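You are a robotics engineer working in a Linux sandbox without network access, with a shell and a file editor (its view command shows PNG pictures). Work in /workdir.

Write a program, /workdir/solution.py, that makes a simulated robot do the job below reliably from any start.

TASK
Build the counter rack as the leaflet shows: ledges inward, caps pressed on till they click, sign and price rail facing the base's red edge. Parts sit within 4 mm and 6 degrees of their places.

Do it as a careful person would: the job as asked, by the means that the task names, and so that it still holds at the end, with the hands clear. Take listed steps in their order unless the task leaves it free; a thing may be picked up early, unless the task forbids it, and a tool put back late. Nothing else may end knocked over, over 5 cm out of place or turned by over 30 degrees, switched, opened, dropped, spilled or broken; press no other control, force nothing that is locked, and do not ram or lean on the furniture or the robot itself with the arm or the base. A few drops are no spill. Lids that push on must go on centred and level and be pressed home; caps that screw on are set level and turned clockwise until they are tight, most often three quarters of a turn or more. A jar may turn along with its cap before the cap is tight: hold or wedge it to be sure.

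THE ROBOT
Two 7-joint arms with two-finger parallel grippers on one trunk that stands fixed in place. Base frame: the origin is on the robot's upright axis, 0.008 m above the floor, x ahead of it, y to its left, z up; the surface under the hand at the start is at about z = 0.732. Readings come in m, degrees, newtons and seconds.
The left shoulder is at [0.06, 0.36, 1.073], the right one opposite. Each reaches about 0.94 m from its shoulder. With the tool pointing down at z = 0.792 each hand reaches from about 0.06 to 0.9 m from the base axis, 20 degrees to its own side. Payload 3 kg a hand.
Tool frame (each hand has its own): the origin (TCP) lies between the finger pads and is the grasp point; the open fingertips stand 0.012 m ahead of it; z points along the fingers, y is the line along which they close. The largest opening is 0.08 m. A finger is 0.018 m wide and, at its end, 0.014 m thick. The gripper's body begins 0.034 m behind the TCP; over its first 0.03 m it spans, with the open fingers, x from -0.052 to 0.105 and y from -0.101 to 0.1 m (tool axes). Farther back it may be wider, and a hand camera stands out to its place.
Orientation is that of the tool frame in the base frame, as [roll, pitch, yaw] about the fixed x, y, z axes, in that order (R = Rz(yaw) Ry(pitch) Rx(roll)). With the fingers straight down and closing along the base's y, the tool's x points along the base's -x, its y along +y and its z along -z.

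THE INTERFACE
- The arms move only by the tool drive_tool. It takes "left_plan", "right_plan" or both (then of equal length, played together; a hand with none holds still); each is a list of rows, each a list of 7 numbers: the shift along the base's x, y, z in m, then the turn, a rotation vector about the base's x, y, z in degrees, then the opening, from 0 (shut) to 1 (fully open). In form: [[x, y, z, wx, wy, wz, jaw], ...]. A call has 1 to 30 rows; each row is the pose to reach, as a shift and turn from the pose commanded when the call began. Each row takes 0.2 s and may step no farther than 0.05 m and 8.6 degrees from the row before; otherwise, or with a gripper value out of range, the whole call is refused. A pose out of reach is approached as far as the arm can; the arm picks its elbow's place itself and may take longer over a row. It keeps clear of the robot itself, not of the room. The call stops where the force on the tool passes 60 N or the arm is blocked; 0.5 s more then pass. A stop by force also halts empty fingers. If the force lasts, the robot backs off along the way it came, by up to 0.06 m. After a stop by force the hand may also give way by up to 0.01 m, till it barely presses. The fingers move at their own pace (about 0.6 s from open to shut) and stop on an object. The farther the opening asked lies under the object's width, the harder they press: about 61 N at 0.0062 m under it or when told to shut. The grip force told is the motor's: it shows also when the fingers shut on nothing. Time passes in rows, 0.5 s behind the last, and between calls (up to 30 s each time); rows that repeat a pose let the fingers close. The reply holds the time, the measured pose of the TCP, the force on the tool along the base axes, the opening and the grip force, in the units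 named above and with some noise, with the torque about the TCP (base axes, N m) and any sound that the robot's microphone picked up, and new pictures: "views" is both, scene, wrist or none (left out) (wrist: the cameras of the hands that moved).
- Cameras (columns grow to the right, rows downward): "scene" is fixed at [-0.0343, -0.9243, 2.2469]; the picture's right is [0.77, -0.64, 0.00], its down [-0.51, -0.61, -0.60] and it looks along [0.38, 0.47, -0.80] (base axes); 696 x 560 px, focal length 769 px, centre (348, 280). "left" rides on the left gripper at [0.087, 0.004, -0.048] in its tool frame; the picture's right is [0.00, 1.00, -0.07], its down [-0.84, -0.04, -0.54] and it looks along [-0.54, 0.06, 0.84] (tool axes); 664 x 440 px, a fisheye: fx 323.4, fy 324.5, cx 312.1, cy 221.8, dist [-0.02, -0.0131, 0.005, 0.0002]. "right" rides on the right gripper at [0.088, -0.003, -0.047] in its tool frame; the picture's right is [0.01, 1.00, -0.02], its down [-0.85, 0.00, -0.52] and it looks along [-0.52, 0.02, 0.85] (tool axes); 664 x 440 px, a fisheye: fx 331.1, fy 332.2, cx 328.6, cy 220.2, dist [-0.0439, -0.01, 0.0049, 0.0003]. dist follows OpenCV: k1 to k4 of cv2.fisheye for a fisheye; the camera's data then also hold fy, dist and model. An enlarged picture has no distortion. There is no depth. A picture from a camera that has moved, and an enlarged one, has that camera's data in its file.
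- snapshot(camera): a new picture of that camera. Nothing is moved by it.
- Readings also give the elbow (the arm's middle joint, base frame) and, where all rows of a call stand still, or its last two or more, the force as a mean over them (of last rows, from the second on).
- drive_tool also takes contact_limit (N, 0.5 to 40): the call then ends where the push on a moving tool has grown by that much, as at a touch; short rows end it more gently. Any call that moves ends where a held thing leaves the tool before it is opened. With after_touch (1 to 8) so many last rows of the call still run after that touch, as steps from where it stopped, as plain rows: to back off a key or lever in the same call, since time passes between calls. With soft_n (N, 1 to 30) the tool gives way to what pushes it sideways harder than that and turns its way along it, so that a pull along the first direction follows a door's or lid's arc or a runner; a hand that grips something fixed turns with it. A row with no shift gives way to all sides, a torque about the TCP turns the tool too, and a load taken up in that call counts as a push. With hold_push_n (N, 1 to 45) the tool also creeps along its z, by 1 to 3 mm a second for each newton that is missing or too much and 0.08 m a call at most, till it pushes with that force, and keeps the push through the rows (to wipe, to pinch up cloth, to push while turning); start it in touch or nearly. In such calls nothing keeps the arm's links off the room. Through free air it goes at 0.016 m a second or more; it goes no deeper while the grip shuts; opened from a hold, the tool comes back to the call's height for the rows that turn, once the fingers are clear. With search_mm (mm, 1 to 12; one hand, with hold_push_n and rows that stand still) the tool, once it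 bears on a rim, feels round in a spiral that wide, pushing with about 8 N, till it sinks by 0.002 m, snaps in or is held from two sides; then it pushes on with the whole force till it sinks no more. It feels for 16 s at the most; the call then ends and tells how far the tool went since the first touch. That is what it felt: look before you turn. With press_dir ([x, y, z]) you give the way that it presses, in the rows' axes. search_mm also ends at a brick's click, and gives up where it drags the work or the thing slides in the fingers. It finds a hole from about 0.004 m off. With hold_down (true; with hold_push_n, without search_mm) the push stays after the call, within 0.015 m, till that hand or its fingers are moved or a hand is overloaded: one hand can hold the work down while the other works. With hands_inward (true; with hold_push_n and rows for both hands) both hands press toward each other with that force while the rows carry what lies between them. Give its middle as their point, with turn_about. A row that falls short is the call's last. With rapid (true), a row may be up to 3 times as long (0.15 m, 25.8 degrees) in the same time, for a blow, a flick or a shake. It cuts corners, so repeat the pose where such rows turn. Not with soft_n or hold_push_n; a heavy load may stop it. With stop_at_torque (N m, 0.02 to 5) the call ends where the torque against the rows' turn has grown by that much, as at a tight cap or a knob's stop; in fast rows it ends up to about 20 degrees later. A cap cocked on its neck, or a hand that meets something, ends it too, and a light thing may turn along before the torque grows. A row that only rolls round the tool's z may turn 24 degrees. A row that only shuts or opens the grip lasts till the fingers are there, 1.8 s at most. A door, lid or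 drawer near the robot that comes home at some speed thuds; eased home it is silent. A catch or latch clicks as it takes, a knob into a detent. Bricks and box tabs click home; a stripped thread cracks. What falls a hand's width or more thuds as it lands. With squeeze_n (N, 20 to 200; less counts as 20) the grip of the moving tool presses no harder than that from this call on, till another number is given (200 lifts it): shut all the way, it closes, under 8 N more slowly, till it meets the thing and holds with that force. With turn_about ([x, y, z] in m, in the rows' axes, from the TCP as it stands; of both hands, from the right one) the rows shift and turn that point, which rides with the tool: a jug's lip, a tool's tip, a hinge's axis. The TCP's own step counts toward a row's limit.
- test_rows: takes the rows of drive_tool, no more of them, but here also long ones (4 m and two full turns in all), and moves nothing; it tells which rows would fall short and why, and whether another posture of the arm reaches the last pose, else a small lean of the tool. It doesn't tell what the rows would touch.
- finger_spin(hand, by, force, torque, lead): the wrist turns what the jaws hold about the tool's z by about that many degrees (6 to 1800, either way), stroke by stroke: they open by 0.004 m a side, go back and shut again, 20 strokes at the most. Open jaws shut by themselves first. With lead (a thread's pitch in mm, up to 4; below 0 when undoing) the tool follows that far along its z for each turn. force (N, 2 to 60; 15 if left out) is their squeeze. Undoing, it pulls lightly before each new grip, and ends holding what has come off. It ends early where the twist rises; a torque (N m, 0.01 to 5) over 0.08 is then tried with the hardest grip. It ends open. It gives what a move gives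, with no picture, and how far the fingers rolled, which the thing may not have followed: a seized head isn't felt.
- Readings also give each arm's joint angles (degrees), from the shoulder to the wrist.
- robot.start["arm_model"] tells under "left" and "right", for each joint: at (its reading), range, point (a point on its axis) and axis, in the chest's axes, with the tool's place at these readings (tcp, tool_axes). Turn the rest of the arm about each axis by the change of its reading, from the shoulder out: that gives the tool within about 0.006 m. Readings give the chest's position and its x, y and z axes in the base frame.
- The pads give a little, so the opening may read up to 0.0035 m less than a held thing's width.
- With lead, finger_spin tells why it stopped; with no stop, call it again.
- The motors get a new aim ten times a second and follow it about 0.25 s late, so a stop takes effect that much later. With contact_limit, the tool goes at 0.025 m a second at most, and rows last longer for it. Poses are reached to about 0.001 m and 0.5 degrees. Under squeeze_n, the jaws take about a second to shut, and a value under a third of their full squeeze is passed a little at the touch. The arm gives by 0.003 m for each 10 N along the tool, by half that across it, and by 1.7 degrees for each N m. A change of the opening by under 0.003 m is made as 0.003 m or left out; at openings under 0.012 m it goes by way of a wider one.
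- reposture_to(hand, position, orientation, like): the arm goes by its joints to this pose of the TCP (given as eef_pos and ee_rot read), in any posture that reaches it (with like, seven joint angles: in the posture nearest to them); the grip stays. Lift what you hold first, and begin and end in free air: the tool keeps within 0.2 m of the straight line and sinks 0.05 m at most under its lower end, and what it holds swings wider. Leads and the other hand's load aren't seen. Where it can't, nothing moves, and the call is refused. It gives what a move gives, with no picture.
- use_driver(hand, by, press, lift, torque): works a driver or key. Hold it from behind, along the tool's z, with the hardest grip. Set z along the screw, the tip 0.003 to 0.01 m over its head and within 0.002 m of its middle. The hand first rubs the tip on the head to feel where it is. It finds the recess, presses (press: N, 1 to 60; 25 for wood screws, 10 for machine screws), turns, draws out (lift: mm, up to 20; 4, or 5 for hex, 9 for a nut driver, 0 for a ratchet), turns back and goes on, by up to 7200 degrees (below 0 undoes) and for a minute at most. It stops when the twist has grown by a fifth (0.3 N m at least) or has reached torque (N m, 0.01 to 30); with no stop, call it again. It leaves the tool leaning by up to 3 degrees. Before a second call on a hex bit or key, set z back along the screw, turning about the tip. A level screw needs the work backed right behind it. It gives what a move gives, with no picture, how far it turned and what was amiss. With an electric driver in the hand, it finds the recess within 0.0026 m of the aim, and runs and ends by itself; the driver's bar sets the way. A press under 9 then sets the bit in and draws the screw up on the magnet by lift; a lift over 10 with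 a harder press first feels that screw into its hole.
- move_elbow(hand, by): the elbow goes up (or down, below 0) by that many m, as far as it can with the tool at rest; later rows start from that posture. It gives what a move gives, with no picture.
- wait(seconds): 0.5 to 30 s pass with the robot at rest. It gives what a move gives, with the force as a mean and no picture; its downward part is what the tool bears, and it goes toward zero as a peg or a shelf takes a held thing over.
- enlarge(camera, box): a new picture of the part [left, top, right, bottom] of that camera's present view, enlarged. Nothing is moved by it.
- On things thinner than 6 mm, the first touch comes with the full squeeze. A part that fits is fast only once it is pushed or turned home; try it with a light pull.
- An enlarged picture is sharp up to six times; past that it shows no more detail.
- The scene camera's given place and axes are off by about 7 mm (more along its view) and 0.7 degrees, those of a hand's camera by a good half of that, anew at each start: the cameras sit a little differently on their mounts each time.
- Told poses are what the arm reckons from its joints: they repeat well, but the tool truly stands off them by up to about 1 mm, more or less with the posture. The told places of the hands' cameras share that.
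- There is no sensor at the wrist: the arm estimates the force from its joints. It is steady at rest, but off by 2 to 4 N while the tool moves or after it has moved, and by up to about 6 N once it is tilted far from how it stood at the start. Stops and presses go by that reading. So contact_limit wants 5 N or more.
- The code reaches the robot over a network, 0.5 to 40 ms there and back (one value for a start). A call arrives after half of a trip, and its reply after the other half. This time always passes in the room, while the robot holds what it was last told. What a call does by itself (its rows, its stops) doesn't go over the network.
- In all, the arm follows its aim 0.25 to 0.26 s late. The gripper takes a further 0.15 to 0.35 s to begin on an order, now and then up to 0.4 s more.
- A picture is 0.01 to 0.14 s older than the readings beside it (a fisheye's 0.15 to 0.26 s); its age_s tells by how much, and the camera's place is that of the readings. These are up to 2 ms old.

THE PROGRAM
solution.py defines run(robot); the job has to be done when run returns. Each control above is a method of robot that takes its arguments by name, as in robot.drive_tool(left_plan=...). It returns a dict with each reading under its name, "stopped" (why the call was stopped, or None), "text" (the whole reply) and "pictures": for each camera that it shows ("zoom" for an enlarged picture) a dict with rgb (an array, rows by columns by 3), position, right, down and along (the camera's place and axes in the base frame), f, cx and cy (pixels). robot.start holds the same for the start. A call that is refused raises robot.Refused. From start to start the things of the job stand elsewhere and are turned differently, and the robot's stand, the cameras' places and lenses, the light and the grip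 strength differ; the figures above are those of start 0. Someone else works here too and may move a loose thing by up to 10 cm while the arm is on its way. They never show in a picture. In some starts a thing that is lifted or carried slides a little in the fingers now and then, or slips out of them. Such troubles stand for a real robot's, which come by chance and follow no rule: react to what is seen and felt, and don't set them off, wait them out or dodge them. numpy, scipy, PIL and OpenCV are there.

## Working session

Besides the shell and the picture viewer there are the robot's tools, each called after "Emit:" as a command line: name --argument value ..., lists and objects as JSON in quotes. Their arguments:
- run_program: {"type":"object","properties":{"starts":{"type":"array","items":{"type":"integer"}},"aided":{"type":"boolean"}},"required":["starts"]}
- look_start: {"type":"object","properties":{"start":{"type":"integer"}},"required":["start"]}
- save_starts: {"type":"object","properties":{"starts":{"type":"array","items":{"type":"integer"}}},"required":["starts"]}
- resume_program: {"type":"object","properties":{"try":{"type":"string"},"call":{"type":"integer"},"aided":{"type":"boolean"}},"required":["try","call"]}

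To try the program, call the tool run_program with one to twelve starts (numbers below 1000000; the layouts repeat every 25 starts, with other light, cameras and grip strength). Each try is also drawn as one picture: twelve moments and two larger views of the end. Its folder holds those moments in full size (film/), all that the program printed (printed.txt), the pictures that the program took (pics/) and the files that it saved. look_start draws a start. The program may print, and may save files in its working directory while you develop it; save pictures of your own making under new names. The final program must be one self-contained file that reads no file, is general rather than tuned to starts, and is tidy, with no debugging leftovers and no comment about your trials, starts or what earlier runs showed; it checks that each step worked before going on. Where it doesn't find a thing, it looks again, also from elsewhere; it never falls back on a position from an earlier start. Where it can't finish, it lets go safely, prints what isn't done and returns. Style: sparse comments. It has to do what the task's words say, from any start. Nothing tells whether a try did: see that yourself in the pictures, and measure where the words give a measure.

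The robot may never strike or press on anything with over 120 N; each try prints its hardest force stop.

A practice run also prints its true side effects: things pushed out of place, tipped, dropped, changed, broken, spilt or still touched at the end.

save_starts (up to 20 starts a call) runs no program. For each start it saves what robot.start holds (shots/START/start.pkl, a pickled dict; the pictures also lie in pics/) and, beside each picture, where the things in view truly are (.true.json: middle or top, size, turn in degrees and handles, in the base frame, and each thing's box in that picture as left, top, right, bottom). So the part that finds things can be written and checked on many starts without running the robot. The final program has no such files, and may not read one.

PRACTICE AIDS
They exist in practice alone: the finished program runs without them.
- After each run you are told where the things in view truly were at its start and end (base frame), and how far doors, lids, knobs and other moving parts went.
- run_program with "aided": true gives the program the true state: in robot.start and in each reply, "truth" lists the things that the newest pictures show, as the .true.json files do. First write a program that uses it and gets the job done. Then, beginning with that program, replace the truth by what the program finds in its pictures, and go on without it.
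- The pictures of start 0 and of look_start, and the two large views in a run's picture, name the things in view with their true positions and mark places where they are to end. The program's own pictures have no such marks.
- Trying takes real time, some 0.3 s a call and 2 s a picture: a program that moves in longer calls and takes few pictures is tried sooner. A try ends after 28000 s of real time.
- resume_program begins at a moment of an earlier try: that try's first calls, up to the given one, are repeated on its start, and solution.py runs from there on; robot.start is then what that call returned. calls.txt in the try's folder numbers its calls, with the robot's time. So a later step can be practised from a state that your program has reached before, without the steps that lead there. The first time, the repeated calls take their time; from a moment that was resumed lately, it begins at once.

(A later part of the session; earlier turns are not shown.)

```bash
cd /workdir && cat src/f_rack.py src/g_cell.py
```

```text
# ---------------------------------------------------------------- the rack

SIDES = ("right", "rear", "left", "front")


class Seat:
    """A part's place in the rack. The way in is given as (outward, upward) in mm, and ends where it is let go."""

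    def __init__(self, name, kind, place, steps):
        self.name, self.kind, self.place, self.steps = name, kind, place, steps
        self.thing, self.clicked, self.tilt = None, False, 0.0

    def way(self, symmetry):
        return [self.place() @ shift(0, -out * MM, up * MM) @ symmetry for out, up in self.steps]

    def nearest(self, thing):
        return min((self.place() @ symmetry for symmetry in self.kind.symmetries), key=lambda T: apart(T, thing.pose)[1])

    def holds(self, thing):
        place = thing.moved(self.nearest(thing))
        return np.linalg.norm(thing.centre - place.centre) < 3.5 * MM and apart(thing.pose, place.pose)[1] < 6


class Rack:
    """The leaflet's steps, each a list of seats that are filled from one kind of part."""

    def __init__(self, base):
        self.base, fill = base, functools.partial
        way = [(0, 60), (0, 36), (0, 0)]
        self.posts = [Seat(f"post {k + 1}", POST, fill(base.frame, 70 * i, 115 * j, 12, 90 * k), way)
                      for k, (i, j) in enumerate(CORNERS)]
        self.steps = [self.posts]
        # Between the short sides' posts the hand gets only just deep enough to start a beam in its pockets.
        shy = np.interp(base.scale, (0.97, 1.02), (8, 11))
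        for tier, height in zip(("lower", "upper"), TIERS):
            beams = []
            for k, side in enumerate(SIDES):
                kind, out, drop = (LONG, 16, 0) if k % 2 else (SHORT, 35, shy)
                way = [(out, 150), (out, 23), (0, 23), (0, drop)] if tier == "lower" else [(0, 65), (0, 42), (0, 0)]
                beams.append(Seat(f"{tier} {side} beam", kind, fill(self.beam_place, k, height), way))
            way = [(0, up) for up in ((150, 130, 108, 18, 0) if tier == "lower" else (60, 39, 0))]
            self.steps += [beams[0::2], beams[1::2], [Seat(f"{tier} board", BOARD, fill(self.board_place, height), way)]]
        way = [(0, 45), (0, 19), (0, 0)]
        self.carriers, (self.top_board,) = self.steps[-2:]
        self.steps += [[Seat(f"cap {k + 1}", CAP, fill(self.place_on, post, 166), [(0, 45), (0, 14), (0, 0)])
                        for k, post in enumerate(self.posts)],
                       [Seat("sign", SIGN, fill(self.place_on, beams[1], 11.6, 180), way)],
                       [Seat("price rail", RAIL, fill(self.place_on, beams[3], 11.6), way)]]
        self.seats = sum(self.steps, [])
        self.sign = self.seats[-2]

    @staticmethod
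    def place_on(seat, height, yaw=0):
        return seat.thing.frame(z=height, yaw=yaw)

    def beam_place(self, k, height):
        a, b = (self.place_on(self.posts[n % 4], height + 20)[:3, 3] for n in (k, k + 1))
        return upright(*(a + b)[:2] / 2, self.base.frame(z=12 + height)[2, 3], np.degrees(np.arctan2(*(b - a)[1::-1])))

    def board_place(self, height):
        rear, front = (self.beam_place(k, height + 3) for k in (1, 3))
        return upright(*(rear + front)[:3, 3] / 2, yaw_of(rear) + wrap(yaw_of(front) - yaw_of(rear), 180) / 2)

    @property
    def things(self):
        return [self.base, *(seat.thing for seat in self.seats if seat.thing)]

    @property
    def corners(self):
        return np.concatenate([thing.corners for thing in self.things])

    def open_seats(self):
        """The empty seats of the first step that is not complete."""
        return next(filter(None, ([seat for seat in step if not seat.thing] for step in self.steps)), [])

    def bears_nothing(self, seat):
        """Whether no later step rests on the seat's part."""
        step = next(k for k, step in enumerate(self.steps) if seat in step)
        return seat.kind in (CAP, SIGN) or not any(later.thing for later in sum(self.steps[step + 1:], []))

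    def track(self, views, others, slack=3 * MM):
        """Fits the rack as one body; returns how well the views bear it out."""
        frame = self.things[:5]
        motion = fit_together(views, frame, np.array([1, 1, 0, 0, 0, 0.5]) * slack / MM, others, slack, self.base.pose)
        for thing in self.things[5:]:
            thing.pose = motion @ thing.pose
        return support(views, frame, others)

    def register(self, view, others):
        """Corrects the aim of a distant camera by the rack that it shows."""
        copies = [thing.moved(thing.pose) for thing in self.things]
        others = [other for other in others if other not in self.things] + copies[5:]
        view.pose = inv(fit_together([view], copies[:5], (0, 0, 0, 0.2, 0.2, 0), others, 3 * MM, view.pose)) @ view.pose

    def take_up_play(self, views, others):
        """Fits how the posts lean in their sockets and the top beams in their pockets."""
        for seat in self.posts:
            if seat.thing:
                fit_pose(views, seat.thing, (0, 0, 0, 0.2, 0.2, 0.4), others, 2 * MM, seat.thing.frame(z=15))
        # The board on their ledges tips the beams inward as far as the pockets allow.
        for seat in self.carriers if self.top_board.thing else []:
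            seat.thing.pose = seat.place() @ shift(z=5 * MM) @ turn(EX, -3.5) @ shift(z=-5 * MM)
            fit_pose(views, seat.thing, (0.5, 0.5, 0, 0, 0, 0.1), others, 2 * MM)


def finished_rack(base):
    rack = Rack(base)
    for seat in rack.seats:
        seat.thing = Thing(seat.kind, seat.place(), base.scale)
    return rack


# ---------------------------------------------------------------- moving about and keeping stock

# Where a hand looks (x, y to its own side, height over the bench), from how far, and its yaw and pitch.
SURVEY = ((0.72, 0.52, 0, 0.45, 0, 10), (0.80, 0.47, 0.13, 0.38, 30, 0), (0.82, 0.38, 0.13, 0.38, 0, -3),
          (0.80, 0.33, 0.13, 0.38, -35, -3), (0.70, 0.22, 0, 0.48, 0, 20), (0.74, -0.02, 0, 0.45, -20, 3),
          (0.62, 0.10, 0, 0.34, -90, 25), (0.60, 0.22, 0, 0.36, -170, 25), (0.66, 0.32, 0, 0.42, -90, 0),
          (0.62, 0.34, 0, 0.36, 70, 15))
STOCK = ((POST, 4, 12), (LONG, 4, 0), (SHORT, 4, 0), (BOARD, 2, 0), (CAP, 4, 0), (RAIL, 1, 18), (SIGN, 1, 18))
IN_REACH = (0.43, -0.85), (1.02, 0.75)
CLEAR = 0.55


class Cell:
    """The two arms, and what is known of the things on the bench."""

    def __init__(self, robot):
        self.robot, self.arms = robot, [Arm(robot, hand) for hand in HANDS]
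        self.bench, self.scale = Bench(0.74, [(-1, 0, 0)]), 1.0
        self.stock, self.rack, self.palette = [], None, None
        self.sweeps = itertools.cycle(((0, 0), (-0.02, 12), (0.01, -12)))

    @property
    def things(self):
        return [thing for thing in self.stock if not thing.lost]

    @property
    def lost(self):
        return [thing for thing in self.stock if thing.lost]

    @property
    def loose(self):
        return [thing for thing in self.besides(*self.rack.things, *(arm.held for arm in self.arms)) if thing.kind.tint]

    def besides(self, *things):
        return [thing for thing in self.things if thing not in things]

    def other(self, arm):
        return self.arms[arm is self.arms[0]]

    def nearer_arm(self, point):
        return min(self.arms, key=lambda arm: np.linalg.norm(arm.shoulder - point) - bool(arm.held))

    def room(self, *without, parts=()):
        return Room([*self.besides(*without, *(arm.held for arm in self.arms)), *parts], self.bench)

    def follow(self, arm, goal, parts=()):
        distance, angle = apart(arm.aim, arm.pose)
        if distance > 2 * MM or angle > 1:
            arm.aim = arm.pose
        way = self.room(parts=[*parts, *self.other(arm).parts]).route(arm, arm.aim, goal)
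        if way is None:
            raise Trouble(f"the {arm.hand} arm has no clear way")
        for corner in way:
            arm.swing(corner)

    def travel(self, arm, goal):
        other = self.other(arm)
        if other.jaw and not other.stands_at(other.lookout):
            self.park(other)
        self.follow(arm, goal)

    def park(self, arm):
        home = tool_pose((0.38, arm.side * 0.55, 1.1))
        if not arm.stands_at(home):
            self.follow(arm, home)

    def is_free(self, room, arm, tool):
        return min(room.finger_gap(tool, 0.08), room.arm_gap(arm, tool)) >= AMPLE

    def watch(self, arm, points):
        """Pictures of the points on the rack, from the hand itself and from the other one, which looks from aside."""
        other = self.other(arm)
        if not other.stands_at(other.lookout):
            target, room = self.rack.base.frame(z=160)[:3, 3], self.room(parts=arm.parts)
            poses = [other.viewpoint(target, distance, -other.side * yaw, pitch)
                     for yaw in (45, 55, 65, 75) for pitch in (-25, -15, -5) for distance in (0.52, 0.58)]
            other.lookout = next((T for T in poses if other.strain(T) < 0.6 and self.is_free(room, other, T)), poses[-1])
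            self.follow(other, other.lookout)
            other.open_wide()
        return self.look_together(arm, points)

    def look_together(self, arm, points):
        arm.rest_for()
        other = self.other(arm)
        other.read(arm.reply)
        near, far = arm.look(points), other.look(points)
        near.blockers, far.blockers = other.parts, arm.parts
        return [near, far]

    def glance(self, arm, points=None):
        arm.rest_for()
        return arm.look(points)

    def inspect(self, points, count, distance, parts=()):
        """Pictures of the points from several sides."""
        target, room, views = (points.min(0) + points.max(0)) / 2, self.room(parts=parts), []
        arm = self.nearer_arm(target)
        self.park(self.other(arm))
        poses = np.array([arm.viewpoint(target, distance * far, yaw, pitch)
                          for far in (1, 1.25, 1.6) for yaw in range(0, 360, 20) for pitch in (-15, 0, 15)])
        eyes = (poses @ arm.camera)[:, :3, 3] - target
        strain = arm.strain(poses)
        cost = np.where(strain < 0.7, strain / 3 + np.linalg.norm(eyes, axis=1) / distance - unit(eyes)[:, 2], np.inf)
        while len(views) < count:
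            spins = arm.posture(poses).spin - arm.posture(arm.aim).spin
            k = np.argmin(cost + np.abs(spins) / 250 + 2 * np.linalg.norm((poses - arm.aim)[:, :3, 3], axis=1))
            if cost[k] == np.inf:
                raise Trouble("there is no free place to look from")
            cost[k] = np.inf
            if self.is_free(room, arm, poses[k]):
                self.follow(arm, poses[k], parts)
                arm.open_wide()
                views.append(self.glance(arm, points))
                views[-1].blockers = [arm.held.moved(arm.held.pose)] if arm.held else []
                cost += 3 * ramp(unit(eyes) @ unit(eyes[k]), 0.78, 1)
        return views

    def sweep(self):
        """Pictures of the whole bench, from other places each time."""
        views, (back, turned) = [], next(self.sweeps)
        for arm in self.arms:
            self.park(self.other(arm))
            for x, y, z, distance, yaw, pitch in SURVEY:
                target = np.array([x + back, arm.side * y, self.bench.level + z])
                goal = arm.viewpoint(target, distance, arm.side * yaw + turned, pitch)
                if arm.strain(goal) < 1 and self.is_free(self.room(), arm, goal):
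                    self.follow(arm, goal)
                    arm.open_wide()
                    views.append(self.glance(arm))
        return views

    def survey(self):
        views, calibration = self.sweep(), Calibration(self.bench.level)
        calibration.improve(views, Chart(*IN_REACH, 1.4 * MM), 24, 1.5 * MM)
        chart = Chart(*IN_REACH, 2 * MM)
        bases = locate(chart, views, BASE, 0.98, calibration.level, least=0.2)
        if not bases:
            raise Trouble("the base is not in sight")
        base = bases[0]
        size_up(views, base, calibration.level)
        boards = locate(chart, views, BOARD, base.scale, calibration.level, 2, bases)
        calibration.improve(views, Chart(*IN_REACH, 0.8 * MM), 5, 0.2 * MM, bases + boards)
        for arm in self.arms:
            arm.tune(*calibration.errors(arm.hand))
        size_up(views, base, calibration.level)
        level, self.scale, self.rack = calibration.level, base.scale, Rack(base)
        self.stock = [base, *find_leaflet(views, base)]
        for kind, count, height in STOCK:
            found = locate(chart, views, kind, self.scale, level + height * MM * self.scale, count, self.things)
            if not found:
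                raise Trouble(f"no {kind.name} is in sight")
            self.stock += found
            for _ in range(count - len(found)):
                self.stock.append(found[0].moved(found[0].pose))
                self.stock[-1].lost = True
            if kind is POST:
                middle = np.mean([post.pose[:2, 3] for post in found], axis=0)
                self.stock.append(Thing(POST_STAND, upright(*middle, level, yaw_of(found[0].pose)), self.scale))
            if height:
                self.stock += [Thing(POST_CUP if kind is POST else SIGN_STAND, t.pose, self.scale) for t in found]
        self.bench = find_bench(views, level, self.loose)
        posts = [thing for thing in self.loose if thing.kind is POST]
        close = self.inspect(np.concatenate([post.corners for post in posts]), 2, 0.3)
        for post in posts * 2:
            self.confirm(close, post)
        self.palette = Palette(views, self.things, self.bench)

    def confirm(self, views, thing):
        """Refits a loose thing, also which way round it stands; False if the views don't show it there or close by."""
        others = self.besides(thing)
        guesses = [thing.turned(EZ, yaw) for yaw in {POST: QUARTERS, LONG: (0, 180), SHORT: (0, 180)}.get(thing.kind, [0])]
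        worth, best = best_fit(views, guesses, (2, 2, 0, 0, 0, 2), others, 3 * MM)
        if worth < 0.8:
            jogged = [guess.moved(shift(x * MM, y * MM) @ guess.pose) for guess in guesses
                      for x, y in itertools.product(range(-14, 15, 7), repeat=2)]
            new_worth, new = best_fit(views, jogged, others=others, slack=5 * MM)
            print('   jogged',round(worth,2),round(new_worth,2),(new.pose-thing.pose)[:2,3]*1e3)
            if new_worth > max(worth + 0.1, 0.78) and not any(overlap(new, twin) for twin in others if twin.kind is new.kind):
                worth, best = new_worth, new
        print('   confirm',thing.kind.name,round(worth,2),(best.pose-thing.pose)[:2,3]*1e3,round(apart(thing.pose,best.pose)[1],2))
        if worth < (0.72 if thing.kind in (POST, LONG, SHORT, CAP) else CLEAR):
            return False
        thing.pose = best.pose
        return True

    def shows(self, views, thing):
        """Whether the views would show enough of the thing to judge it."""
        points = thing.world(thing.kind.skin[::len(thing.kind.skin) // 40])
        shares = [in_sight(view, points, self.besides(thing), -0.5 * MM).mean() for view in views]
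        return sum(share for share in shares if share > 0.4) > 1.2

    def search(self, thing):
        """Looks for a lost thing where it was last, then all over the bench, and checks on the things round it."""
        spot = np.append(thing.centre[:2], self.bench.level + 0.07)
        views = self.inspect(spot + box(0.17, 0.17, 0.07), 4, 0.34)
        if not self.recognise(views, thing, Chart(spot - 0.3, spot + 0.3, 3 * MM)):
            views += self.sweep()
            if not self.recognise(views, thing, Chart(*IN_REACH, 4 * MM)):
                raise Trouble(f"a {thing.kind.name} is nowhere to be seen")
        for other in self.loose:
            if other is not thing and self.shows(views, other):
                other.lost = not self.confirm(best_views(views, other, self.things), other)

    def recognise(self, views, thing, chart):
        """Finds the thing in the views and makes sure of it from close by, which adds to the views."""
        riders = self.rack.things if thing is self.rack.base else [thing]
        known = self.besides(*riders)
        seats = [seat for seat in self.rack.open_seats() if seat.kind is thing.kind]
        hints = [thing.pose, thing.taken_from, *(seat.place() for seat in seats)]
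        worth, seen = hunt(Haze(self.palette, chart, views, thing.kind, known), views, thing, known, hints)
        if worth < 0.3:
            return False
        parts = [rider.moved(seen.pose @ inv(thing.pose) @ rider.pose) for rider in riders]
        points = np.concatenate([seen.corners + offset for offset in box(0.012, 0.012, 0.0)])
        close = self.inspect(points, 3, 0.19 + seen.radius / 2, parts)
        chart = Chart(points.min(0) - 0.06, points.max(0) + 0.06, 2 * MM)
        haze = Haze(self.palette, chart, close + best_views(views, seen, known, 3), thing.kind, known)
        views += close
        worth, seen = hunt(haze, views, thing, known, [seen.pose, *hints])
        if worth < CLEAR:
            return False
        if thing is self.rack.base:
            seen.pose = upright(*seen.pose[:2, 3], self.bench.level, yaw_of(seen.pose))
        motion, thing.lost = seen.pose @ inv(thing.pose), False
        for rider in riders:
            rider.pose = motion @ rider.pose
        for seat in seats:
            if seat.kind is not CAP and seat.holds(thing):
                seat.thing, thing.pose = thing, seat.nearest(thing)
        return True

    def check_seat(self, views, seat):
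        """Whether the views show the seat's part sitting in it."""
        thing, others = seat.thing, self.besides(seat.thing)
        leans = (-4, 0, 4) if thing.kind in (SIGN, RAIL) else [0]
        guesses = [thing.moved(thing.frame(z=13) @ turn(EX, lean) @ inv(thing.frame(z=13)) @ thing.pose) for lean in leans]
        worth, seen = best_fit(views, guesses, (2, 2, 2, 1.5, 1.5, 1.5), others)
        D=inv(seat.nearest(seen))@seen.pose;print('   seated',seat.name,round(worth,2),D[:3,3]*1e3,np.degrees(rotvec(D[:3,:3])),faces_right(views, seen, others),"tilt %.1f"%tilt_of(seen.pose))
        seat.tilt = tilt_of(seen.pose)
        return worth >= CLEAR and seat.holds(seen) and faces_right(views, seen, others)

    def check_rack(self, count):
        """Looks the rack over, refits it and gives up the parts that don't sit in their seats."""
        views = self.inspect(self.rack.corners, count, 0.3)
        before=self.rack.base.pose
        worth = self.rack.track(views, self.things, 8 * MM)
        print('   rack',round(worth,2),(self.rack.base.pose-before)[:2,3]*1e3,round(apart(self.rack.base.pose,before)[1],2))
        if worth < CLEAR:
            self.rack.base.lost = True
            raise Trouble("the rack is not where it was")
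        self.rack.take_up_play(views, self.things)
        for seat in self.rack.seats[::-1]:
            if seat.thing and not seat.clicked and self.shows(views, seat.thing) and not self.check_seat(views, seat):
                if self.rack.bears_nothing(seat):
                    seat.thing.lost, seat.thing = True, None
                    raise Trouble(f"the {seat.name} does not sit right")
```

```bash
cd /workdir && cat src/h_handle.py
```

```text
# ---------------------------------------------------------------- handling

class Fitter(Cell):
    """Takes, passes, sets down and mounts parts."""

    def __init__(self, robot):
        super().__init__(robot)
        self.reserved, self.planned = [], []

    def source(self, arm, thing, grasps, room=None):
        tools = [[hover(thing, grasp, by) for by in (0.04, 0)] for grasp in grasps]
        return Station(room or self.room(), arm, grasps, tools)

    def targets(self, arm, grasps, seats, leeway=0.0):
        room = self.room()
        return [(Station(room, arm, grasps, carrying(grasps, seat.way(symmetry)), leeway), seat, symmetry)
                for seat in seats for symmetry in seat.kind.symmetries]

    def seize(self, arm, thing, grasp):
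        """Shuts the fingers on the thing, after a last look at it."""
        expected = thing.pose
        with arm.attempt(hover(thing, grasp, 0)):
            self.travel(arm, hover(thing, grasp, 0.04))
            if not self.confirm([self.glance(arm, thing.corners)], thing):
                thing.lost = True
                raise Trouble(f"a {thing.kind.name} is not where it was")
            if np.any(np.greater(apart(thing.pose, expected), (6 * MM, 6))):
                raise Trouble(f"a {thing.kind.name} stands otherwise than it seemed")
            roomy = self.room().finger_gap(hover(thing, grasp, 2 * MM), opening(grasp.width, True)) > 2.9 * MM
            arm.jaw = opening(grasp.width, roomy)
            arm.go(hover(thing, grasp, 0.024))
            arm.trim(0.7 * MM)
            if arm.reaches(hover(thing, grasp, 0), 5 * MM):
                arm.set_jaw(0.0)
                print('   width %.1f %.1f'%(arm.width*1e3,grasp.width*1e3))
                if max(MM, 0.6 * grasp.width - 3 * MM) < arm.width < grasp.width + 4.5 * MM:
                    return
                arm.set_jaw(opening(max(grasp.width, arm.width)))
            thing.lost = True
            arm.go(hover(thing, grasp, 0.04))
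            raise Trouble(f"the fingers missed a {thing.kind.name}")

    def take(self, arm, thing, grasp):
        print('take',thing.kind.name,arm.hand,thing.centre,round(tilt_of(thing.pose)),grasp.tool[:3,3]*1e3,grasp.tool[:3,2])
        self.seize(arm, thing, grasp)
        thing.taken_from = thing.pose
        lift = (hover(thing, grasp, 0.035) - hover(thing, grasp, 0))[:3, 3]
        arm.take_hold(thing, grasp)
        # A leaning grip swings the thing's foot aside, and its stand with it: bring both back first.
        swung = (thing.pose - thing.taken_from)[:3, 3] * (1, 1, 0)
        if np.linalg.norm(swung) > 3 * MM:
            arm.go(pose(at=-swung) @ arm.aim, step=5 * MM)
        arm.go(pose(at=lift) @ arm.aim, step=8 * MM)
        if tilt_of(thing.taken_from) > 8:
            self.check_grip(arm, [self.glance(arm, thing.corners)], rolled=True)

    def check_grip(self, arm, views, rolled=False):
        """Measures how the thing sits between the fingers; True if it has slid."""
        thing, tool, others = arm.held, arm.pose, self.besides(arm.held)
        play, corners = 0.4 * len(views) ** 2, thing.corners
        worth, best = best_fit(views, [thing.moved(thing.pose)], (play, 0.25, play, 0.25, play, 0.25), others, 2.5 * MM, tool)
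        each=[support([view], [best], others) for view in views]
        if min(each) < 0.8:
            guesses = [thing.moved(tool @ shift(x * MM, 0, z * MM) @ turn(EY, pitch) @ arm.grip)
                       for x, z, pitch in itertools.product((-6, 0, 6), (0, 5), range(-15, 16, 5))]
            if rolled:
                guesses += [thing.turned(thing.kind.length, roll) for roll in range(-60, 61, 15)]
            play = 3 if rolled else 0.25
            slid_worth, slid = best_fit(views, guesses, (4, play, 4, 2 * play, 4, play), others, 4 * MM, tool)
            if slid_worth > worth + 0.1:
                print('   slid',round(worth,2),round(slid_worth,2))
                worth, best = slid_worth, slid
        D=inv(tool)@best.pose@inv(arm.grip);print('   grip %.2f'%worth,np.array(each),D[:3,3]*1e3,np.degrees(rotvec(D[:3,:3])))
        if worth > CLEAR:
            arm.grip, thing.pose = inv(tool) @ best.pose, best.pose
        return np.abs(thing.corners - corners).max() > 2 * MM

    def line_up(self, arm):
        """Measures the rack against the hand, and returns the pictures."""
        near, far = self.watch(arm, np.vstack([self.rack.corners, arm.held.corners]))
        before=self.rack.base.pose;aim=far.pose
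        worth = self.rack.track([near], self.things, 2.5 * MM)
        self.rack.register(far, self.things)
        print('   track %.2f %.2f'%(worth,support([far],self.rack.things[:5],self.things)),(self.rack.base.pose-before)[:2,3]*1e3,round(apart(self.rack.base.pose,before)[1],2),round(apart(aim,far.pose)[1],2))
        if max(worth, support([far], self.rack.things[:5], self.things)) < CLEAR:
            raise Trouble("the rack has moved")
        self.rack.take_up_play([near, far], self.things)
        return [near, far]

    def advance(self, arm, seat, symmetry, k, passed):
        """Lines the held thing up and brings it along one leg of the seat's way."""
        beside, between = (k == n and seat.steps[1][0] > 0 for n in (1, 2))
        for nudge in (0, 1.5, -1.5) if beside else (0, 0):
            views = self.line_up(arm)
            if not between and self.check_grip(arm, views) and beside:
                # Down here the posts hide too much of a beam to tell how it has slid.
                arm.go(passed[0])
                self.check_grip(arm, self.line_up(arm))
            (tools,) = carrying([arm.hold], seat.way(shift(x=nudge * MM) @ symmetry))
            if not best_grasp(Station(self.room(), arm, [arm.hold], [tools], (1.5 + abs(nudge) + between) * MM))[1]:
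                raise Trouble(f"the {seat.name} has shifted in the fingers")
            arm.go(tools[k])
            arm.trim(0.4 * MM if beside else 0.6 * MM)
            passed[k:] = [tools[k]]
            arrived = arm.reaches(tools[k + 1]) or print('   touch',k,nudge,arm.force,(arm.pose-tools[k+1])[:3,3]*1e3) or arm.reaches(tools[k + 1])
            D=inv(seat.way(symmetry)[k+1])@arm.held.pose;print('   leg',k,D[:3,3]*1e3,np.degrees(rotvec(D[:3,:3])),arm.force)
            if arrived:
                arm.grip = arm.grip @ shift(x=-nudge * MM)
                return
            arm.go(tools[k], step=0.012)
        raise Trouble(f"the {seat.name} does not go in")

    def press_home(self, arm):
        """Presses down, harder and harder, till a click is heard."""
        top = arm.aim
        while not arm.heard_click and arm.force[2] < 48 and (top - arm.pose)[2, 3] < 5 * MM and apart(top, arm.aim)[0] < 0.04:
            if arm.drive([raised(arm.aim, -2.5 * MM)]):
                break
        print('   pressed',arm.heard_click,arm.force,(top-arm.pose)[2,3]*1e3)
        arm.go(top, step=6 * MM)
        return arm.heard_click

    def press_with_tips(self, arm, cap):
        tool = pose(arm.aim[:3, :3], cap.frame(z=16)[:3, 3]) @ shift(z=-12 * MM)
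        arm.set_jaw(0.0)
        arm.go(raised(tool, 0.012))
        arm.reaches(tool, 2 * MM)
        self.press_home(arm)
        arm.go(raised(tool, 0.04))
        arm.open_wide()

    def mount(self, arm, seat, symmetry):
        thing, passed = arm.held, []
        print('mount',seat.name,arm.hand)
        (tools,) = carrying([arm.hold], seat.way(symmetry))
        with arm.attempt(tools[-1]):
            self.travel(arm, tools[0])
            arm.heard = ""
            try:
                for k in range(len(tools) - 1):
                    self.advance(arm, seat, symmetry, k, passed)
                if thing.kind is CAP:
                    self.press_home(arm)
                arm.let_go()
                seat.thing, thing.pose = thing, seat.place() @ symmetry
            finally:
                arm.go(*passed[::-1], step=0.012)
        if thing.kind is CAP and not arm.heard_click:
            self.press_with_tips(arm, thing)
        seat.clicked = arm.heard_click
        near, far = self.watch(arm, self.rack.corners)
        self.rack.register(far, self.things)
        if not self.check_seat([near, far], seat):
            raise Trouble(f"the {seat.name} may not sit right")

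    def straighten(self, seat):
        """Pushes a sign that has tipped forward on its beam back with one finger, and lets it settle slowly."""
        grasps, room = square_grasps(seat.kind, self.scale), self.room(seat.thing)
        way = [seat.place() @ shift(0, y * MM, z * MM) for y, z in ((0, 45), (0, 0), (13.5, 0), (5.5, 0))]
        _, grasp, arm = min(((*best_grasp(Station(room, arm, grasps, carrying(grasps, way), MM)), arm)
                             for arm in self.arms), key=first)
        if not grasp:
            raise Trouble(f"no hand reaches the {seat.name}")
        ((above, around, pushed, eased),) = carrying([grasp], way)
        print('straighten',arm.hand,grasp.tool[:3,3]*1e3)
        with arm.attempt(eased):
            arm.jaw = grasp.width + 16 * MM
            self.travel(arm, above)
            arm.trim()
            if arm.reaches(around):
                arm.reaches(pushed, MM)
                arm.go(eased, step=0.3 * MM)
            arm.go(around, above, step=6 * MM)

    def meeting_spots(self):
        """Points in the air over the bench for passing things, each with a cost."""
        base, spots = self.rack.base, []
        for x, y, z in itertools.product((0.56, 0.64), (-0.24, -0.12, 0, 0.12, 0.24), (0.2, 0.33)):
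            spot = np.array([x, y, self.bench.level + z])
            over_rack = np.all(np.abs(base.local(spot)[:2]) < (0.14, 0.19))
            if self.bench.margin(spot) > 0.05 and (z > 0.3 or not over_rack):
                spots.append((spot, over_rack + z))
        return spots

    def plan_passing(self, giver, hold, seats):
        """Cost, the other hand's grasp and where they can meet; a grasp that can mount the thing comes first."""
        taker = self.other(giver)
        grasps = square_grasps(seats[0].kind, self.scale)
        meeting = Meeting(self.meeting_spots(), giver, hold, taker, grasps)
        cost, grasp = min((best_grasp(target, meeting) for target, _, _ in self.targets(taker, grasps, seats)), key=first)
        if not grasp:
            cost, grasp = best_grasp(meeting)
            cost += 10
        return cost, grasp, meeting

    def pass_over(self, giver, seats):
        """Passes the held thing to the other hand; False if the hands have no way to meet."""
        taker, thing, room = self.other(giver), giver.held, self.room()
        _, grasp, meeting = self.plan_passing(giver, giver.hold, seats)
        for _, place in meeting.ranked(grasp) if grasp else []:
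            tools = place @ inv(giver.grip), place @ grasp.tool
            if (room.arm_gap(giver, tools[0]) >= AMPLE and room.arm_gap(taker, tools[1]) >= AMPLE
                    and Room(giver.limbs(tools[0])).hand_gap(taker, tools[1]) >= AMPLE
                    and Room(taker.limbs(tools[1])).hand_gap(giver, tools[0]) >= AMPLE):
                break
        else:
            return False
        print('pass',place[:3,3],tools[0][:3,2],tools[1][:3,2],grasp.tool[:3,3]*1e3)
        self.park(taker)
        self.follow(giver, tools[0])
        taker.jaw = opening(grasp.width, True)
        self.follow(taker, tools[1] @ shift(z=-0.05))
        self.check_grip(giver, self.look_together(giver, thing.corners), rolled=True)
        tool = thing.pose @ grasp.tool
        taker.go(tool @ shift(z=-0.03))
        taker.trim()
        if taker.reaches(tool):
            taker.set_jaw(0.0)
        print('   width %.1f %.1f'%(taker.width*1e3,grasp.width*1e3),taker.force)
        leaver = taker
        if not taker.jaw and abs(taker.width - grasp.width) < 3 * MM:
            taker.take_hold(thing, grasp)
            leaver = giver
        leaver.let_go()
        leaver.go(leaver.aim @ shift(z=-0.05), step=0.012)
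        self.park(leaver)
        if leaver is taker:
            raise Trouble(f"the other hand missed the {thing.kind.name}")
        return True

    def free_places(self, thing, attitude, clearance):
        """Poses for the thing on bare bench, those close to other things and to the thing itself first."""
        chart = Chart(*IN_REACH, 2 * MM)
        free = np.ones(chart.shape, np.uint8)
        for points in [*self.reserved, *(other.corners for other in self.besides(thing))]:
            cv2.fillConvexPoly(free, cv2.convexHull(np.int32(chart.pixel(points).round())), 0)
        space = ndimage.distance_transform_edt(np.pad(free, 1))[1:-1, 1:-1] * chart.step
        space = np.float32(np.minimum(space, self.bench.margin(chart.xy)))
        spots, places, costs = chart.xy[::4, ::4], [], []
        spots = spots[space[::4, ::4] >= min(clearance, space[::4, ::4].max())]
        for yaw in range(0, 360, 15):
            T = turn(EZ, yaw) @ pose(attitude)
            outline = thing.moved(T).world(np.vstack([thing.kind.skin[::25], thing.kind.corners]))
            gaps = sample(space, chart.pixel(spots[:, None] + outline[:, :2]))
            cost = 6 * gaps.mean(1) + np.linalg.norm(spots - thing.pose[:2, 3], axis=1) + 3e-4 * apart(T, thing.pose)[1]
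            cost += 0.5 * ramp(self.bench.margin(spots), 0.09, 0.02) ** 2
            places += [pose(T[:3, :3], (*spot, self.bench.level - outline[:, 2].min())) for spot in spots[gaps.min(1) > clearance]]
            costs += list(cost[gaps.min(1) > clearance])
        return np.reshape(places, (-1, 4, 4))[np.argsort(costs)]

    def handy_places(self, arm, thing, hold, attitude, clearances=(0.021,)):
        """The free places where the hand can set the thing down, and take it again once the rack stands."""
        room = self.room(thing, parts=self.planned)
        for clearance in clearances:
            places = self.free_places(thing, attitude, clearance)
            tools = np.stack([raised(places, 0.04), places], axis=1) @ inv(hold.grip)
            reach = np.linalg.norm(places[:, :2, 3] - arm.shoulder[:2], axis=1)
            easy = np.flatnonzero((reach < 0.77) & (arm.strain(tools[:, 1]) < 0.9))
            if len(easy):
                bare = Station(Room([], self.bench), arm, [hold], tools[easy[:1]], 2 * MM).crowding(0)
                for k in sorted(easy[::len(easy) // 3000 + 1], key=lambda k: reach[k] > 0.7) if bare < np.inf else []:
                    if best_grasp(Station(room, arm, [hold], tools[[k]], 2 * MM * (bare > 0)))[0] < hold.cost + bare + 3:
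                        yield places[k]

    def set_down(self, arm, place):
        thing = arm.held
        print('set down',thing.kind.name,place[:2,3],round(tilt_of(place)))
        with arm.attempt(place @ inv(arm.grip)):
            self.travel(arm, raised(place, 0.04) @ inv(arm.grip))
        self.check_grip(arm, [self.glance(arm, thing.corners)])
        arm.reaches(raised(place, 6 * MM) @ inv(arm.grip), 5 * MM)
        arm.reaches(raised(place, -0.5 * MM) @ inv(arm.grip), 2 * MM)
        arm.let_go()
        arm.go(raised(arm.aim, 0.04), step=0.012)
        thing.pose = place
        if not self.confirm([self.glance(arm, thing.corners)], thing):
            thing.lost = True
            raise Trouble(f"a {thing.kind.name} did not stay as it was set down")
```

```bash
cd /workdir && cat src/j_job.py; cat dev/debug.py dev/restore.py dev/lib.py dev/s.sh dev/p.sh dev/show.py
```

```text
# ---------------------------------------------------------------- the job

PATIENCE = 50


def footprint(points):
    return cv2.convexHull(np.float32(points[:, :2] / MM))


def cross(a, b):
    return cv2.intersectConvexConvex(a, b)[0] > 0


class Job(Fitter):
    def __init__(self, robot):
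        super().__init__(robot)
        self.sited, self.doubtful = False, False

    @property
    def dear(self):
        """The cost from which a change of grip is better than going straight to the seat."""
        return 9 + MISSED * sum(len(arm.misses) for arm in self.arms)

    def strays(self):
        """The loose things that have tumbled or lie on the rack, the topmost first."""
        base = footprint(self.rack.base.corners)
        found = [thing for thing in self.loose if tilt_of(thing.pose) > 8 or cross(footprint(thing.corners), base)]
        return sorted(found, key=lambda thing: -thing.centre[2])

    def covers_others(self, thing):
        return any(cross(footprint(thing.corners), footprint(other.corners))
                   for other in [self.rack.base, *self.loose] if other is not thing)

    def places_aside(self, arm, thing, hold):
        for rest in sorted(thing.kind.resting_poses(), key=lambda T: -T[2, :3] @ thing.pose[2, :3])[:3]:
            yield from self.handy_places(arm, thing, hold, rest[:3, :3])

    def set_down_somewhere(self, arm, places):
        """Sets the held thing down at the first of the places that it has a way to; False if there is none."""
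        room, tried = self.room(), []
        for place in places:
            if all(np.any(np.greater(apart(place, other), (0.03, 20))) for other in tried):
                if room.route(arm, arm.aim, raised(place, 0.04) @ inv(arm.grip)):
                    self.set_down(arm, place)
                    return True
                tried.append(place)
            if len(tried) > 12:
                break
        return False

    def take_away(self, thing):
        """Takes a thing that is in the way, if a hand can and has room to put it aside."""
        for arm in self.arms[::1 if thing.kind in (BOARD, RAIL, SIGN) else -1]:
            _, grasp = best_grasp(self.source(arm, thing, all_grasps(thing)))
            if grasp and next(self.places_aside(arm, thing, grasp), None) is not None:
                self.take(arm, thing, grasp)
                return True
        return False

    def remoteness(self, centre):
        """What it costs the hands to build the rack there."""
        return sum((max(0, np.linalg.norm((centre - arm.shoulder)[:2]) - easy) / 0.02) ** 2
                   for arm, easy in zip(self.arms, (0.72, 0.685)))

    def plan_site(self):
        """Where to slide the base so that both hands reach it: its poses on the way and the ground it covers."""
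        base, best = self.rack.base, (np.inf,)
        outline = base.world(box(0.103, 0.148, 0.0))
        others = [(thing.kind, footprint(thing.corners)) for thing in self.besides(*self.rack.things)]
        for x, y, bent in itertools.product(np.arange(0.56, 0.75, 0.005), np.arange(-0.12, 0.15, 0.005), (0, 1)):
            move = np.append((x, y) - base.pose[:2, 3], 0)
            cost = self.remoteness(base.pose[:3, 3] + move) + np.linalg.norm(move) + 2 * abs(move[1]) + 0.1 * bent
            if cost < best[0] and self.bench.margin(outline + move).min() > 0:
                moves = [0 * move, move * (1, 1 - bent, 1), move]
                ground = [np.vstack([base.corners + a, outline + b]) for a, b in zip(moves, moves[1:])]
                cost += sum({LONG: 1, SHORT: 1, CAP: 0.7, BOARD: 3}.get(kind, np.inf) for kind, hull in others
                            if any(cross(hull, footprint(points)) for points in ground))
                if cost < best[0]:
                    best = cost, [pose(at=m) @ base.pose for m in moves], ground
        if best[0] == np.inf:
            raise Trouble("the base can't be brought within reach")
        return best[1:]

    def slide_base(self, way):
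        base, room = self.rack.base, self.room(*self.rack.things)
        for arm in self.arms:
            grasps = [grasp for grasp in grasps_for(BASE, self.scale) if arm.side * base.pose[1, :3] @ grasp.tool[:3, 3] > 0]
            _, grasp = best_grasp(self.source(arm, base, grasps), Station(room, arm, grasps, carrying(grasps, way)))
            if grasp:
                self.seize(arm, base, grasp)
        stops = [raised(way[0], 4 * MM), *(raised(T, 4 * MM) for T in way[1:]), way[-1]]
        moves = filled_in([way[0], *stops], 7 * MM) @ inv(way[0])
        holders = [arm for arm in self.arms if not arm.jaw]
        base.lost = True
        if not holders or drive_arms(self.robot, {arm: moves @ arm.aim for arm in holders}):
            raise Trouble("the base does not slide")
        base.lost = False
        for thing in self.rack.things:
            thing.pose = moves[-1] @ thing.pose
        for arm in holders:
            arm.let_go()
            arm.go(raised(arm.aim, 0.04))
            arm.lookout = None
        self.check_rack(2)

    def prepare_site(self):
        """Clears the base's way and the space round it, and then slides it within reach of both hands."""
        base = self.rack.base
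        way, ground = self.plan_site()
        self.planned = finished_rack(base.moved(way[-1])).things[:-2]
        self.reserved = [self.planned[0].world(box(0.11, 0.17, 0.0)), *ground]
        print('base',base.pose[:2,3],[T[:2,3] for T in way[1:]],round(self.remoteness(way[-1][:3,3]),1))
        for thing in self.strays() + sorted(self.loose, key=lambda thing: (-thing.radius, thing.centre[1])):
            in_way = any(cross(footprint(thing.corners), footprint(points)) for points in ground)
            if (in_way or self.shut_in(thing)) and self.take_away(thing):
                return
            if in_way:
                raise Trouble(f"a {thing.kind.name} can't be cleared out of the base's way")
        self.slide_base(way)
        self.sited, self.reserved = apart(base.pose, way[-1])[0] < 0.012, self.reserved[:1]

    def shut_in(self, thing):
        """Whether the rack would stand too close to the thing to take it."""
        if np.linalg.norm(thing.centre - self.planned[0].centre) > 0.35:
            return False
        arm, grasps = self.nearer_arm(thing.centre), all_grasps(thing)
        now, later = (best_grasp(self.source(arm, thing, grasps, self.room(self.rack.base, parts=parts)))[0]
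                      for parts in ([], self.planned))
        return later > now + 2.5

    def fetch(self, seats):
        """Takes the next part, after any that has strayed."""
        for thing in self.strays():
            if thing.kind is seats[0].kind and (plan := self.choose([thing], seats)):
                break
            if self.covers_others(thing) and self.take_away(thing):
                return
        else:
            plan = self.choose([thing for thing in self.loose if thing.kind is seats[0].kind], seats)
        if not plan:
            raise Trouble(f"no hand can take a {seats[0].kind.name}")
        arm, thing, grasp, seats = plan
        self.take(arm, thing, grasp)
        self.deliver(arm, seats)

    def choose(self, things, seats):
        """Which part to take, and how: arm, thing, grasp and the seats that it is meant for."""
        plans, grasps = {}, all_grasps(things[0]) if len(things) == 1 else grasps_for(seats[0].kind, self.scale)
        for arm in self.arms:
            sources = [self.source(arm, thing, grasps) for thing in things]
            for target, seat, _ in self.targets(arm, grasps, seats):
                for i, source in enumerate(sources):
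                    cost, grasp = best_grasp(target, source)
                    if cost < plans.get((i, seats.index(seat)), [np.inf])[0]:
                        plans[i, seats.index(seat)] = cost, arm, things[i], grasp, [seat]
        costs = [[plans.get((i, j), [99])[0] for j in range(len(seats))] for i in range(len(things))]
        print('   costs',np.round(costs,1).tolist())
        chosen = [plans[pair] for pair in zip(*linear_sum_assignment(costs)) if pair in plans and plans[pair][0] < self.dear]
        if chosen:
            return min(chosen, key=lambda plan: np.linalg.norm(plan[2].centre - plan[1].shoulder))[1:]
        plans = [(*self.plan_detour(arm, thing, seats), seats) for arm in self.arms for thing in things]
        cost, *plan = min(plans, key=first)
        return plan if cost < np.inf else None

    def plan_detour(self, arm, thing, seats):
        """Cost and way to take a thing that has to change its grip before it can be mounted."""
        best = np.inf, arm, thing, None
        source = self.source(arm, thing, all_grasps(thing))
        for _ in range(25):
            cost, grasp = best_grasp(source)
            if cost >= best[0]:
                break
            cost += 0 if from_above(grasp) else min(self.plan_passing(arm, grasp, seats)[0], 30)
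            best = min(best, (cost, arm, thing, grasp), key=first)
            source.shun(hover(thing, grasp, 0), np.inf)
        return best

    def deliver(self, arm, seats):
        """Mounts the held thing, or changes the grip on it, or puts it aside if it isn't due."""
        thing = arm.held
        if self.sited and seats and thing.kind is seats[0].kind:
            cost, seat, symmetry = min(((best_grasp(target)[0], seat, symmetry) for target, seat, symmetry
                                        in self.targets(arm, [arm.hold], seats, 1.2 * MM)), key=first)
            if cost < np.inf and arm.balks < 2:
                return self.mount(arm, seat, symmetry)
            if from_above(arm.hold) and self.set_down_somewhere(arm, self.places_to_regrip(arm, seats)):
                return
            if self.pass_over(arm, seats):
                return
        if not self.set_down_somewhere(arm, self.places_aside(arm, thing, arm.hold)):
            raise Trouble(f"there is no room to put a {thing.kind.name} down")

    def places_to_regrip(self, arm, seats):
        """Places to stand the held thing on, from which a hand can take it straight to a seat."""
        thing, grasps = arm.held, grasps_for(arm.held.kind, self.scale)
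        targets = [target for taker in self.arms for target, _, _ in self.targets(taker, grasps, seats)]
        targets, tried = [target for target in targets if best_grasp(target)[1]], []
        for place in self.handy_places(arm, thing, arm.hold, np.eye(3), (0.06, 0.035, 0.021)):
            if all(np.any(np.greater(apart(place, other), (0.03, 40))) for other in tried):
                tried.append(place)
                stood = thing.moved(place)
                sources = {taker: self.source(taker, stood, grasps, self.room(parts=[stood])) for taker in self.arms}
                if any(best_grasp(target, sources[target.arm])[0] < min(best_grasp(target)[0] + 2, self.dear - 0.5)
                       for target in targets):
                    yield place

    def step(self):
        """Does what the state of the work calls for next."""
        holder = next((arm for arm in self.arms if arm.held), None)
        for arm in self.arms:
            if not arm.held and not arm.jaw:
                arm.let_go()
        if not self.palette:
            self.survey()
        elif self.lost:
            self.search(max(self.lost, key=lambda thing: thing.radius))
        elif self.doubtful:
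            self.check_rack(4 if self.rack.things[1:] else 2)
            self.doubtful = False
            if self.sited and not self.rack.things[1:]:
                self.sited = apart(self.rack.base.pose, self.planned[0].pose)[0] < 0.015
        elif holder:
            self.deliver(holder, self.rack.open_seats())
        elif not self.sited:
            self.prepare_site()
        else:
            self.fetch(self.rack.open_seats())

    def build(self):
        """Works till the rack is complete and looked over, or till it makes no more headway."""
        headway, patience = 0, PATIENCE
        while patience > 0:
            patience -= 1
            try:
                if not self.palette or self.rack.open_seats() or self.lost:
                    self.step()
                else:
                    self.check_rack(4)
                    if self.rack.sign.tilt < 5:
                        return True
                    self.straighten(self.rack.sign)
            except Exception as trouble:
                print(f"Setback: {trouble}")
                if not isinstance(trouble,Trouble): print(__import__('traceback').format_exc()[-900:])
                self.doubtful, patience = bool(self.palette), patience - 2
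            if self.rack and len(self.rack.things) + self.sited > headway:
                headway, patience = len(self.rack.things) + self.sited, PATIENCE
                for arm in self.arms:
                    arm.misses.clear()
        return False

    def withdraw(self):
        for arm in sorted(self.arms, key=lambda arm: not arm.held):
            try:
                if arm.held:
                    self.deliver(arm, [])
                elif not arm.jaw:
                    arm.let_go()
                self.park(arm)
            except (Trouble, self.robot.Refused) as trouble:
                print(f"Setback: {trouble}")


def run(robot):
    job = Job(robot)
    done = job.build()
    job.withdraw()
    if done:
        print("The rack is built.")
    elif job.rack:
        print("Not done:", ", ".join(seat.name for seat in job.rack.seats if not seat.thing) or "the last check")
    else:
        print("Not done: the whole rack, as its parts were not found")


# ---- debug harness
import pickle,time,traceback
np.set_printoptions(precision=2,suppress=True,linewidth=170)
_run=run;LOG=[];VIEWS=[];JOB=[];CALLS=[0]
_init=Job.__init__
RESUME=None
def _i(self,robot):
    if RESUME: robot.start=dict(robot.start,pictures={h:robot._r.snapshot(camera=h)['pictures'][h] for h in HANDS})
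    _init(self,robot);JOB.append(self)
    if RESUME: restore(self,Log(RESUME[0]),RESUME[1])
Job.__init__=_i
_look=Arm.look
def _l(self,*a,**k):
    v=_look(self,*a,**k);j=JOB[0]
    if len(LOG)==20:
        for e,w in zip(LOG,VIEWS): e['view'].update(pose=w.pose,eye=w.eye);w.cache={}
    d=dict(v.__dict__,cache={},blockers=[],rgb=cv2.imencode('.jpg',v.rgb,[cv2.IMWRITE_JPEG_QUALITY,97,cv2.IMWRITE_JPEG_SAMPLING_FACTOR,cv2.IMWRITE_JPEG_SAMPLING_FACTOR_444])[1])
    VIEWS.append(v) if len(VIEWS)<20 else 0
    LOG.append(dict(view=d,arms=[(a.pose,a.width) for a in j.arms],call=CALLS[0],by=[f.name for f in traceback.extract_stack()[-6:-1]],held=j.things.index(self.held) if self.held else None,grip=self.grip,
        lost=[(t.kind.name,t.pose,t.taken_from) for t in j.lost],bench=(j.bench.level,j.bench.sides),
        things=[(t.kind.name,t.pose,t.scale,len(t.kind.skin)) for t in j.things]))
    return v
Arm.look=_l
class Spy:
    def __init__(self,robot): self._r=robot;self.start=robot.start;self.Refused=robot.Refused;self.f=open('trace.txt','w');self.truth=[];self.h='left'
    def __getattr__(self,name):
        def call(**k):
            r=getattr(self._r,name)(**k);CALLS[0]+=1
            h=self.h=k['hand'] if 'hand' in k else 'left' if 'left_plan' in k else 'right' if 'right_plan' in k else self.h
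            extra=[l for l in r['text'].split('\n') if not l.startswith(('left_','right_','left joints','right joints','time_s','chest'))]
            if name!='enlarge': print(CALLS[0],name,r.get('time_s'),traceback.extract_stack()[-3].name,h,r.get(h+'_eef_pos'),r.get(h+'_contact_force'),r.get(h+'_gripper_width'),' '.join(extra)[:300],file=self.f)
            if 'heard' in r['text']: print('  HEARD',re.findall('heard.*',r['text']))
            if 'leant' in r['text']: print('  LEANT',re.findall('.*leant.*',r['text']))
            if r.get('truth'): self.truth.append((CALLS[0],r['truth']))
            return r
        return call
DROPS={}
DROP=[None,None];DICE=[];DROPPED=[]
_take=Fitter.take
def _t(self,arm,thing,grasp):
    if not DICE: DICE.append(np.random.default_rng(int(self.robot.start['pictures']['left']['rgb'].sum())%100000))
    d=DICE[0];DROP[:]=None,thing
    if thing not in DROPPED and d.random()<DROPS.get(thing.kind.name,0): DROP[0]=int(d.choice([d.integers(4,14),d.integers(10,48)]))
    _take(self,arm,thing,grasp)
Fitter.take=_t
_drive=drive_arms
def drive_arms(robot,plans,**o):
    a=next(iter(plans));P=list(plans[a])
    if a.held and a.held is DROP[1] and DROP[0] is not None and not o and len(P):
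        n=DROP[0];DROP[0]-=len(P)
        if DROP[0]<0:
            DROP[0]=None;DROPPED.append(a.held);P=(P+P[-1:]*3)[:n+3][:30];rows=a.rows(P)
            for r in rows[-3:]: r[6]=min(1,(a.width+.014)/.08)
            print('DROP',a.held.kind.name,n,a.held.moved(P[-2]@a.grip).centre)
            a.read(robot.drive_tool(**{a.hand+'_plan':rows}));a.aim=P[-1]
            return _drive(robot,{a:[a.aim]}) or 'regripped'
    return _drive(robot,plans,**o)
_print=print
def print(*a,**k):
    if 'file' in k: _print(*a,**k)
    else: _print('[%d/%d]'%(CALLS[0],len(LOG)),*a,**k)
def run(robot):
    spy=Spy(robot);t0=time.time();c0=time.process_time()
    try: _run(spy)
    except Exception: print(traceback.format_exc()[-1500:])
    pickle.dump(dict(log=LOG,truth=spy.truth),open('log.pkl','wb'));spy.f.close()
    _print(' '*3000,'\nreal %.0f cpu %.0f mem %d'%(time.time()-t0,time.process_time()-c0,__import__('resource').getrusage(0).ru_maxrss/1024))

import pickle
ALLK=[BASE,POST,LONG,SHORT,BOARD,CAP,RAIL,SIGN,LEAFLET,POST_STAND,POST_CUP,SIGN_STAND]
def kind_of(n,k): return min([K for K in ALLK if K.name==n],key=lambda K:abs(len(K.skin)-k))
class Log:
    def __init__(s,run):
        if 'start' not in run: run=run.replace('_','_start')
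        D=pickle.load(open(f'/workdir/runs/{run}/log.pkl','rb'));s.L=D['log'];s.truth=dict(D['truth']);s.start=D.get('start')
    def view(s,i):
        v=View.__new__(View);v.__dict__=dict(s.L[i]['view'],cache={});v.rgb=cv2.imdecode(v.rgb,1);return v
    def things(s,i): return [Thing(kind_of(n,k),T,c) for n,T,c,k in s.L[i]['things']]
def seat_all(T,skip=None):
    R=Rack(next(t for t in T if t.kind is BASE))
    for seat in R.seats:
        try: P=seat.place()
        except AttributeError: break
        c=Thing(seat.kind,P,R.base.scale).centre
        seat.thing=next((t for t in T if t.kind is seat.kind and t is not skip and np.linalg.norm(t.centre-c)<.006),None)
        seat.clicked=bool(seat.thing) and seat.kind is CAP
    return R
def restore(j,L,i,palette=True):
    from scipy.optimize import least_squares
    e=L.L[i];T=L.things(i);j.bench=Bench(*e['bench']);j.scale=T[0].scale
    for a in j.arms:
        V=[x['view'] for x in L.L[22:] if x['view']['hand']==a.hand][:60]
        def res(x):
            D=[inv(v['pose'])@twist(x[6:]@v['screws'])@v['told']@twist(x[:6]) for v in V]
            return np.concatenate([np.append(d[:3,3],rotvec(d[:3,:3])) for d in D]+[x*1e-3])
        x=least_squares(res,np.zeros(13)).x;a.tune(twist(x[:6]),x[6:])
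        if e['held'] is not None and e['view']['hand']==a.hand: a.held,a.grip,a.jaw=T[e['held']],e['grip'],0.0
    j.rack=seat_all(T,None if e['held'] is None else T[e['held']]);j.stock=T
    for n,P,Q in e['lost']:
        t=Thing(kind_of(n,0),P,j.scale);t.lost,t.taken_from=True,Q;T.append(t)
    j.sited=len(j.rack.things)>1 or apart(j.rack.base.pose,L.things(21)[0].pose)[0]>.03
    if j.sited:
        j.planned=finished_rack(j.rack.base.moved(j.rack.base.pose)).things[:-2];j.reserved=[j.planned[0].world(box(0.11,0.17,0.0))]
    j.palette=Palette([L.view(k) for k in range(20)],L.things(22),j.bench) if palette else True
    return j
import sys,pickle,time,glob
for f in sorted(glob.glob('src/*.py'))+['dev/restore.py']: exec(compile(open(f).read(),f,'exec'))
np.set_printoptions(precision=2,suppress=True,linewidth=170,legacy='1.25')
_m=open('dev/meas.py').read()
exec(_m[_m.index('def overlay'):_m.index('def measure')]+_m[_m.index('def data'):])
class Fake:
    Refused=RuntimeError
    def __init__(s,n=0): s.start=pickle.load(open(f'shots/{n}/start.pkl','rb'))
def job_at(run,i,palette=False):
    L=Log(run);j=restore(Job(Fake()),L,i,palette)
    for a,(p,w) in zip(j.arms,L.L[i]['arms']): a.offsets=np.zeros(7);a.told=a.aim=p;a.width=w
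    return j,L
# summary of a run: sh dev/s.sh 016
for d in runs/$1_start*; do echo "== $d seated $(grep -c seated $d/printed.txt)"; grep -E "Setback|touch|pressed F|LEANT|hunt|Error|Trouble:|DROP|pass|built|Not done|^real" $d/printed.txt | cut -c1-140 | head -${2:-20}; done
# sh dev/p.sh 017_0 from to [t]: printed lines between two call numbers (t: trace too)
d=runs/$(echo $1 | sed 's/_/_start/')
( awk -F'[[/]' -v a=$2 -v b=$3 '$2>=a && $2<=b {print $2, $0}' $d/printed.txt | grep -v seated; [ -n "$4" ] && awk -v a=$2 -v b=$3 '$1>=a && $1<=b {$2="";$3="";$4="";print $1,$0}' $d/trace.txt ) | sort -s -n -k1,1 | cut -d' ' -f2- | cut -c1-${W:-140}
# python3 dev/show.py [kind] run:i,j run:k ...  -> pics/m1.png
exec(open('dev/lib.py').read())
import os
args=sys.argv[1:];name=None if ':' in args[0] else args.pop(0);ims=[];S=int(os.environ.get('S',440))
for a in args:
    r,ix=a.split(':');L=Log(r.replace('_','_start'))
    for i in map(int,ix.split(',')):
        v=L.view(i);T=L.things(i)
        if name:
            t=min([t for t in T if t.kind.name.startswith(name)],key=lambda t:min(np.linalg.norm(t.centre-p[:3,3]) for p,w in L.L[i]['arms']))
            ims.append(overlay(v,[t],T,S,pts=t.corners))
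        else: ims.append(cv2.resize(v.rgb[...,::-1],(S,S),interpolation=cv2.INTER_AREA))
sheet(ims,cols=int(os.environ.get('C',3)))
```

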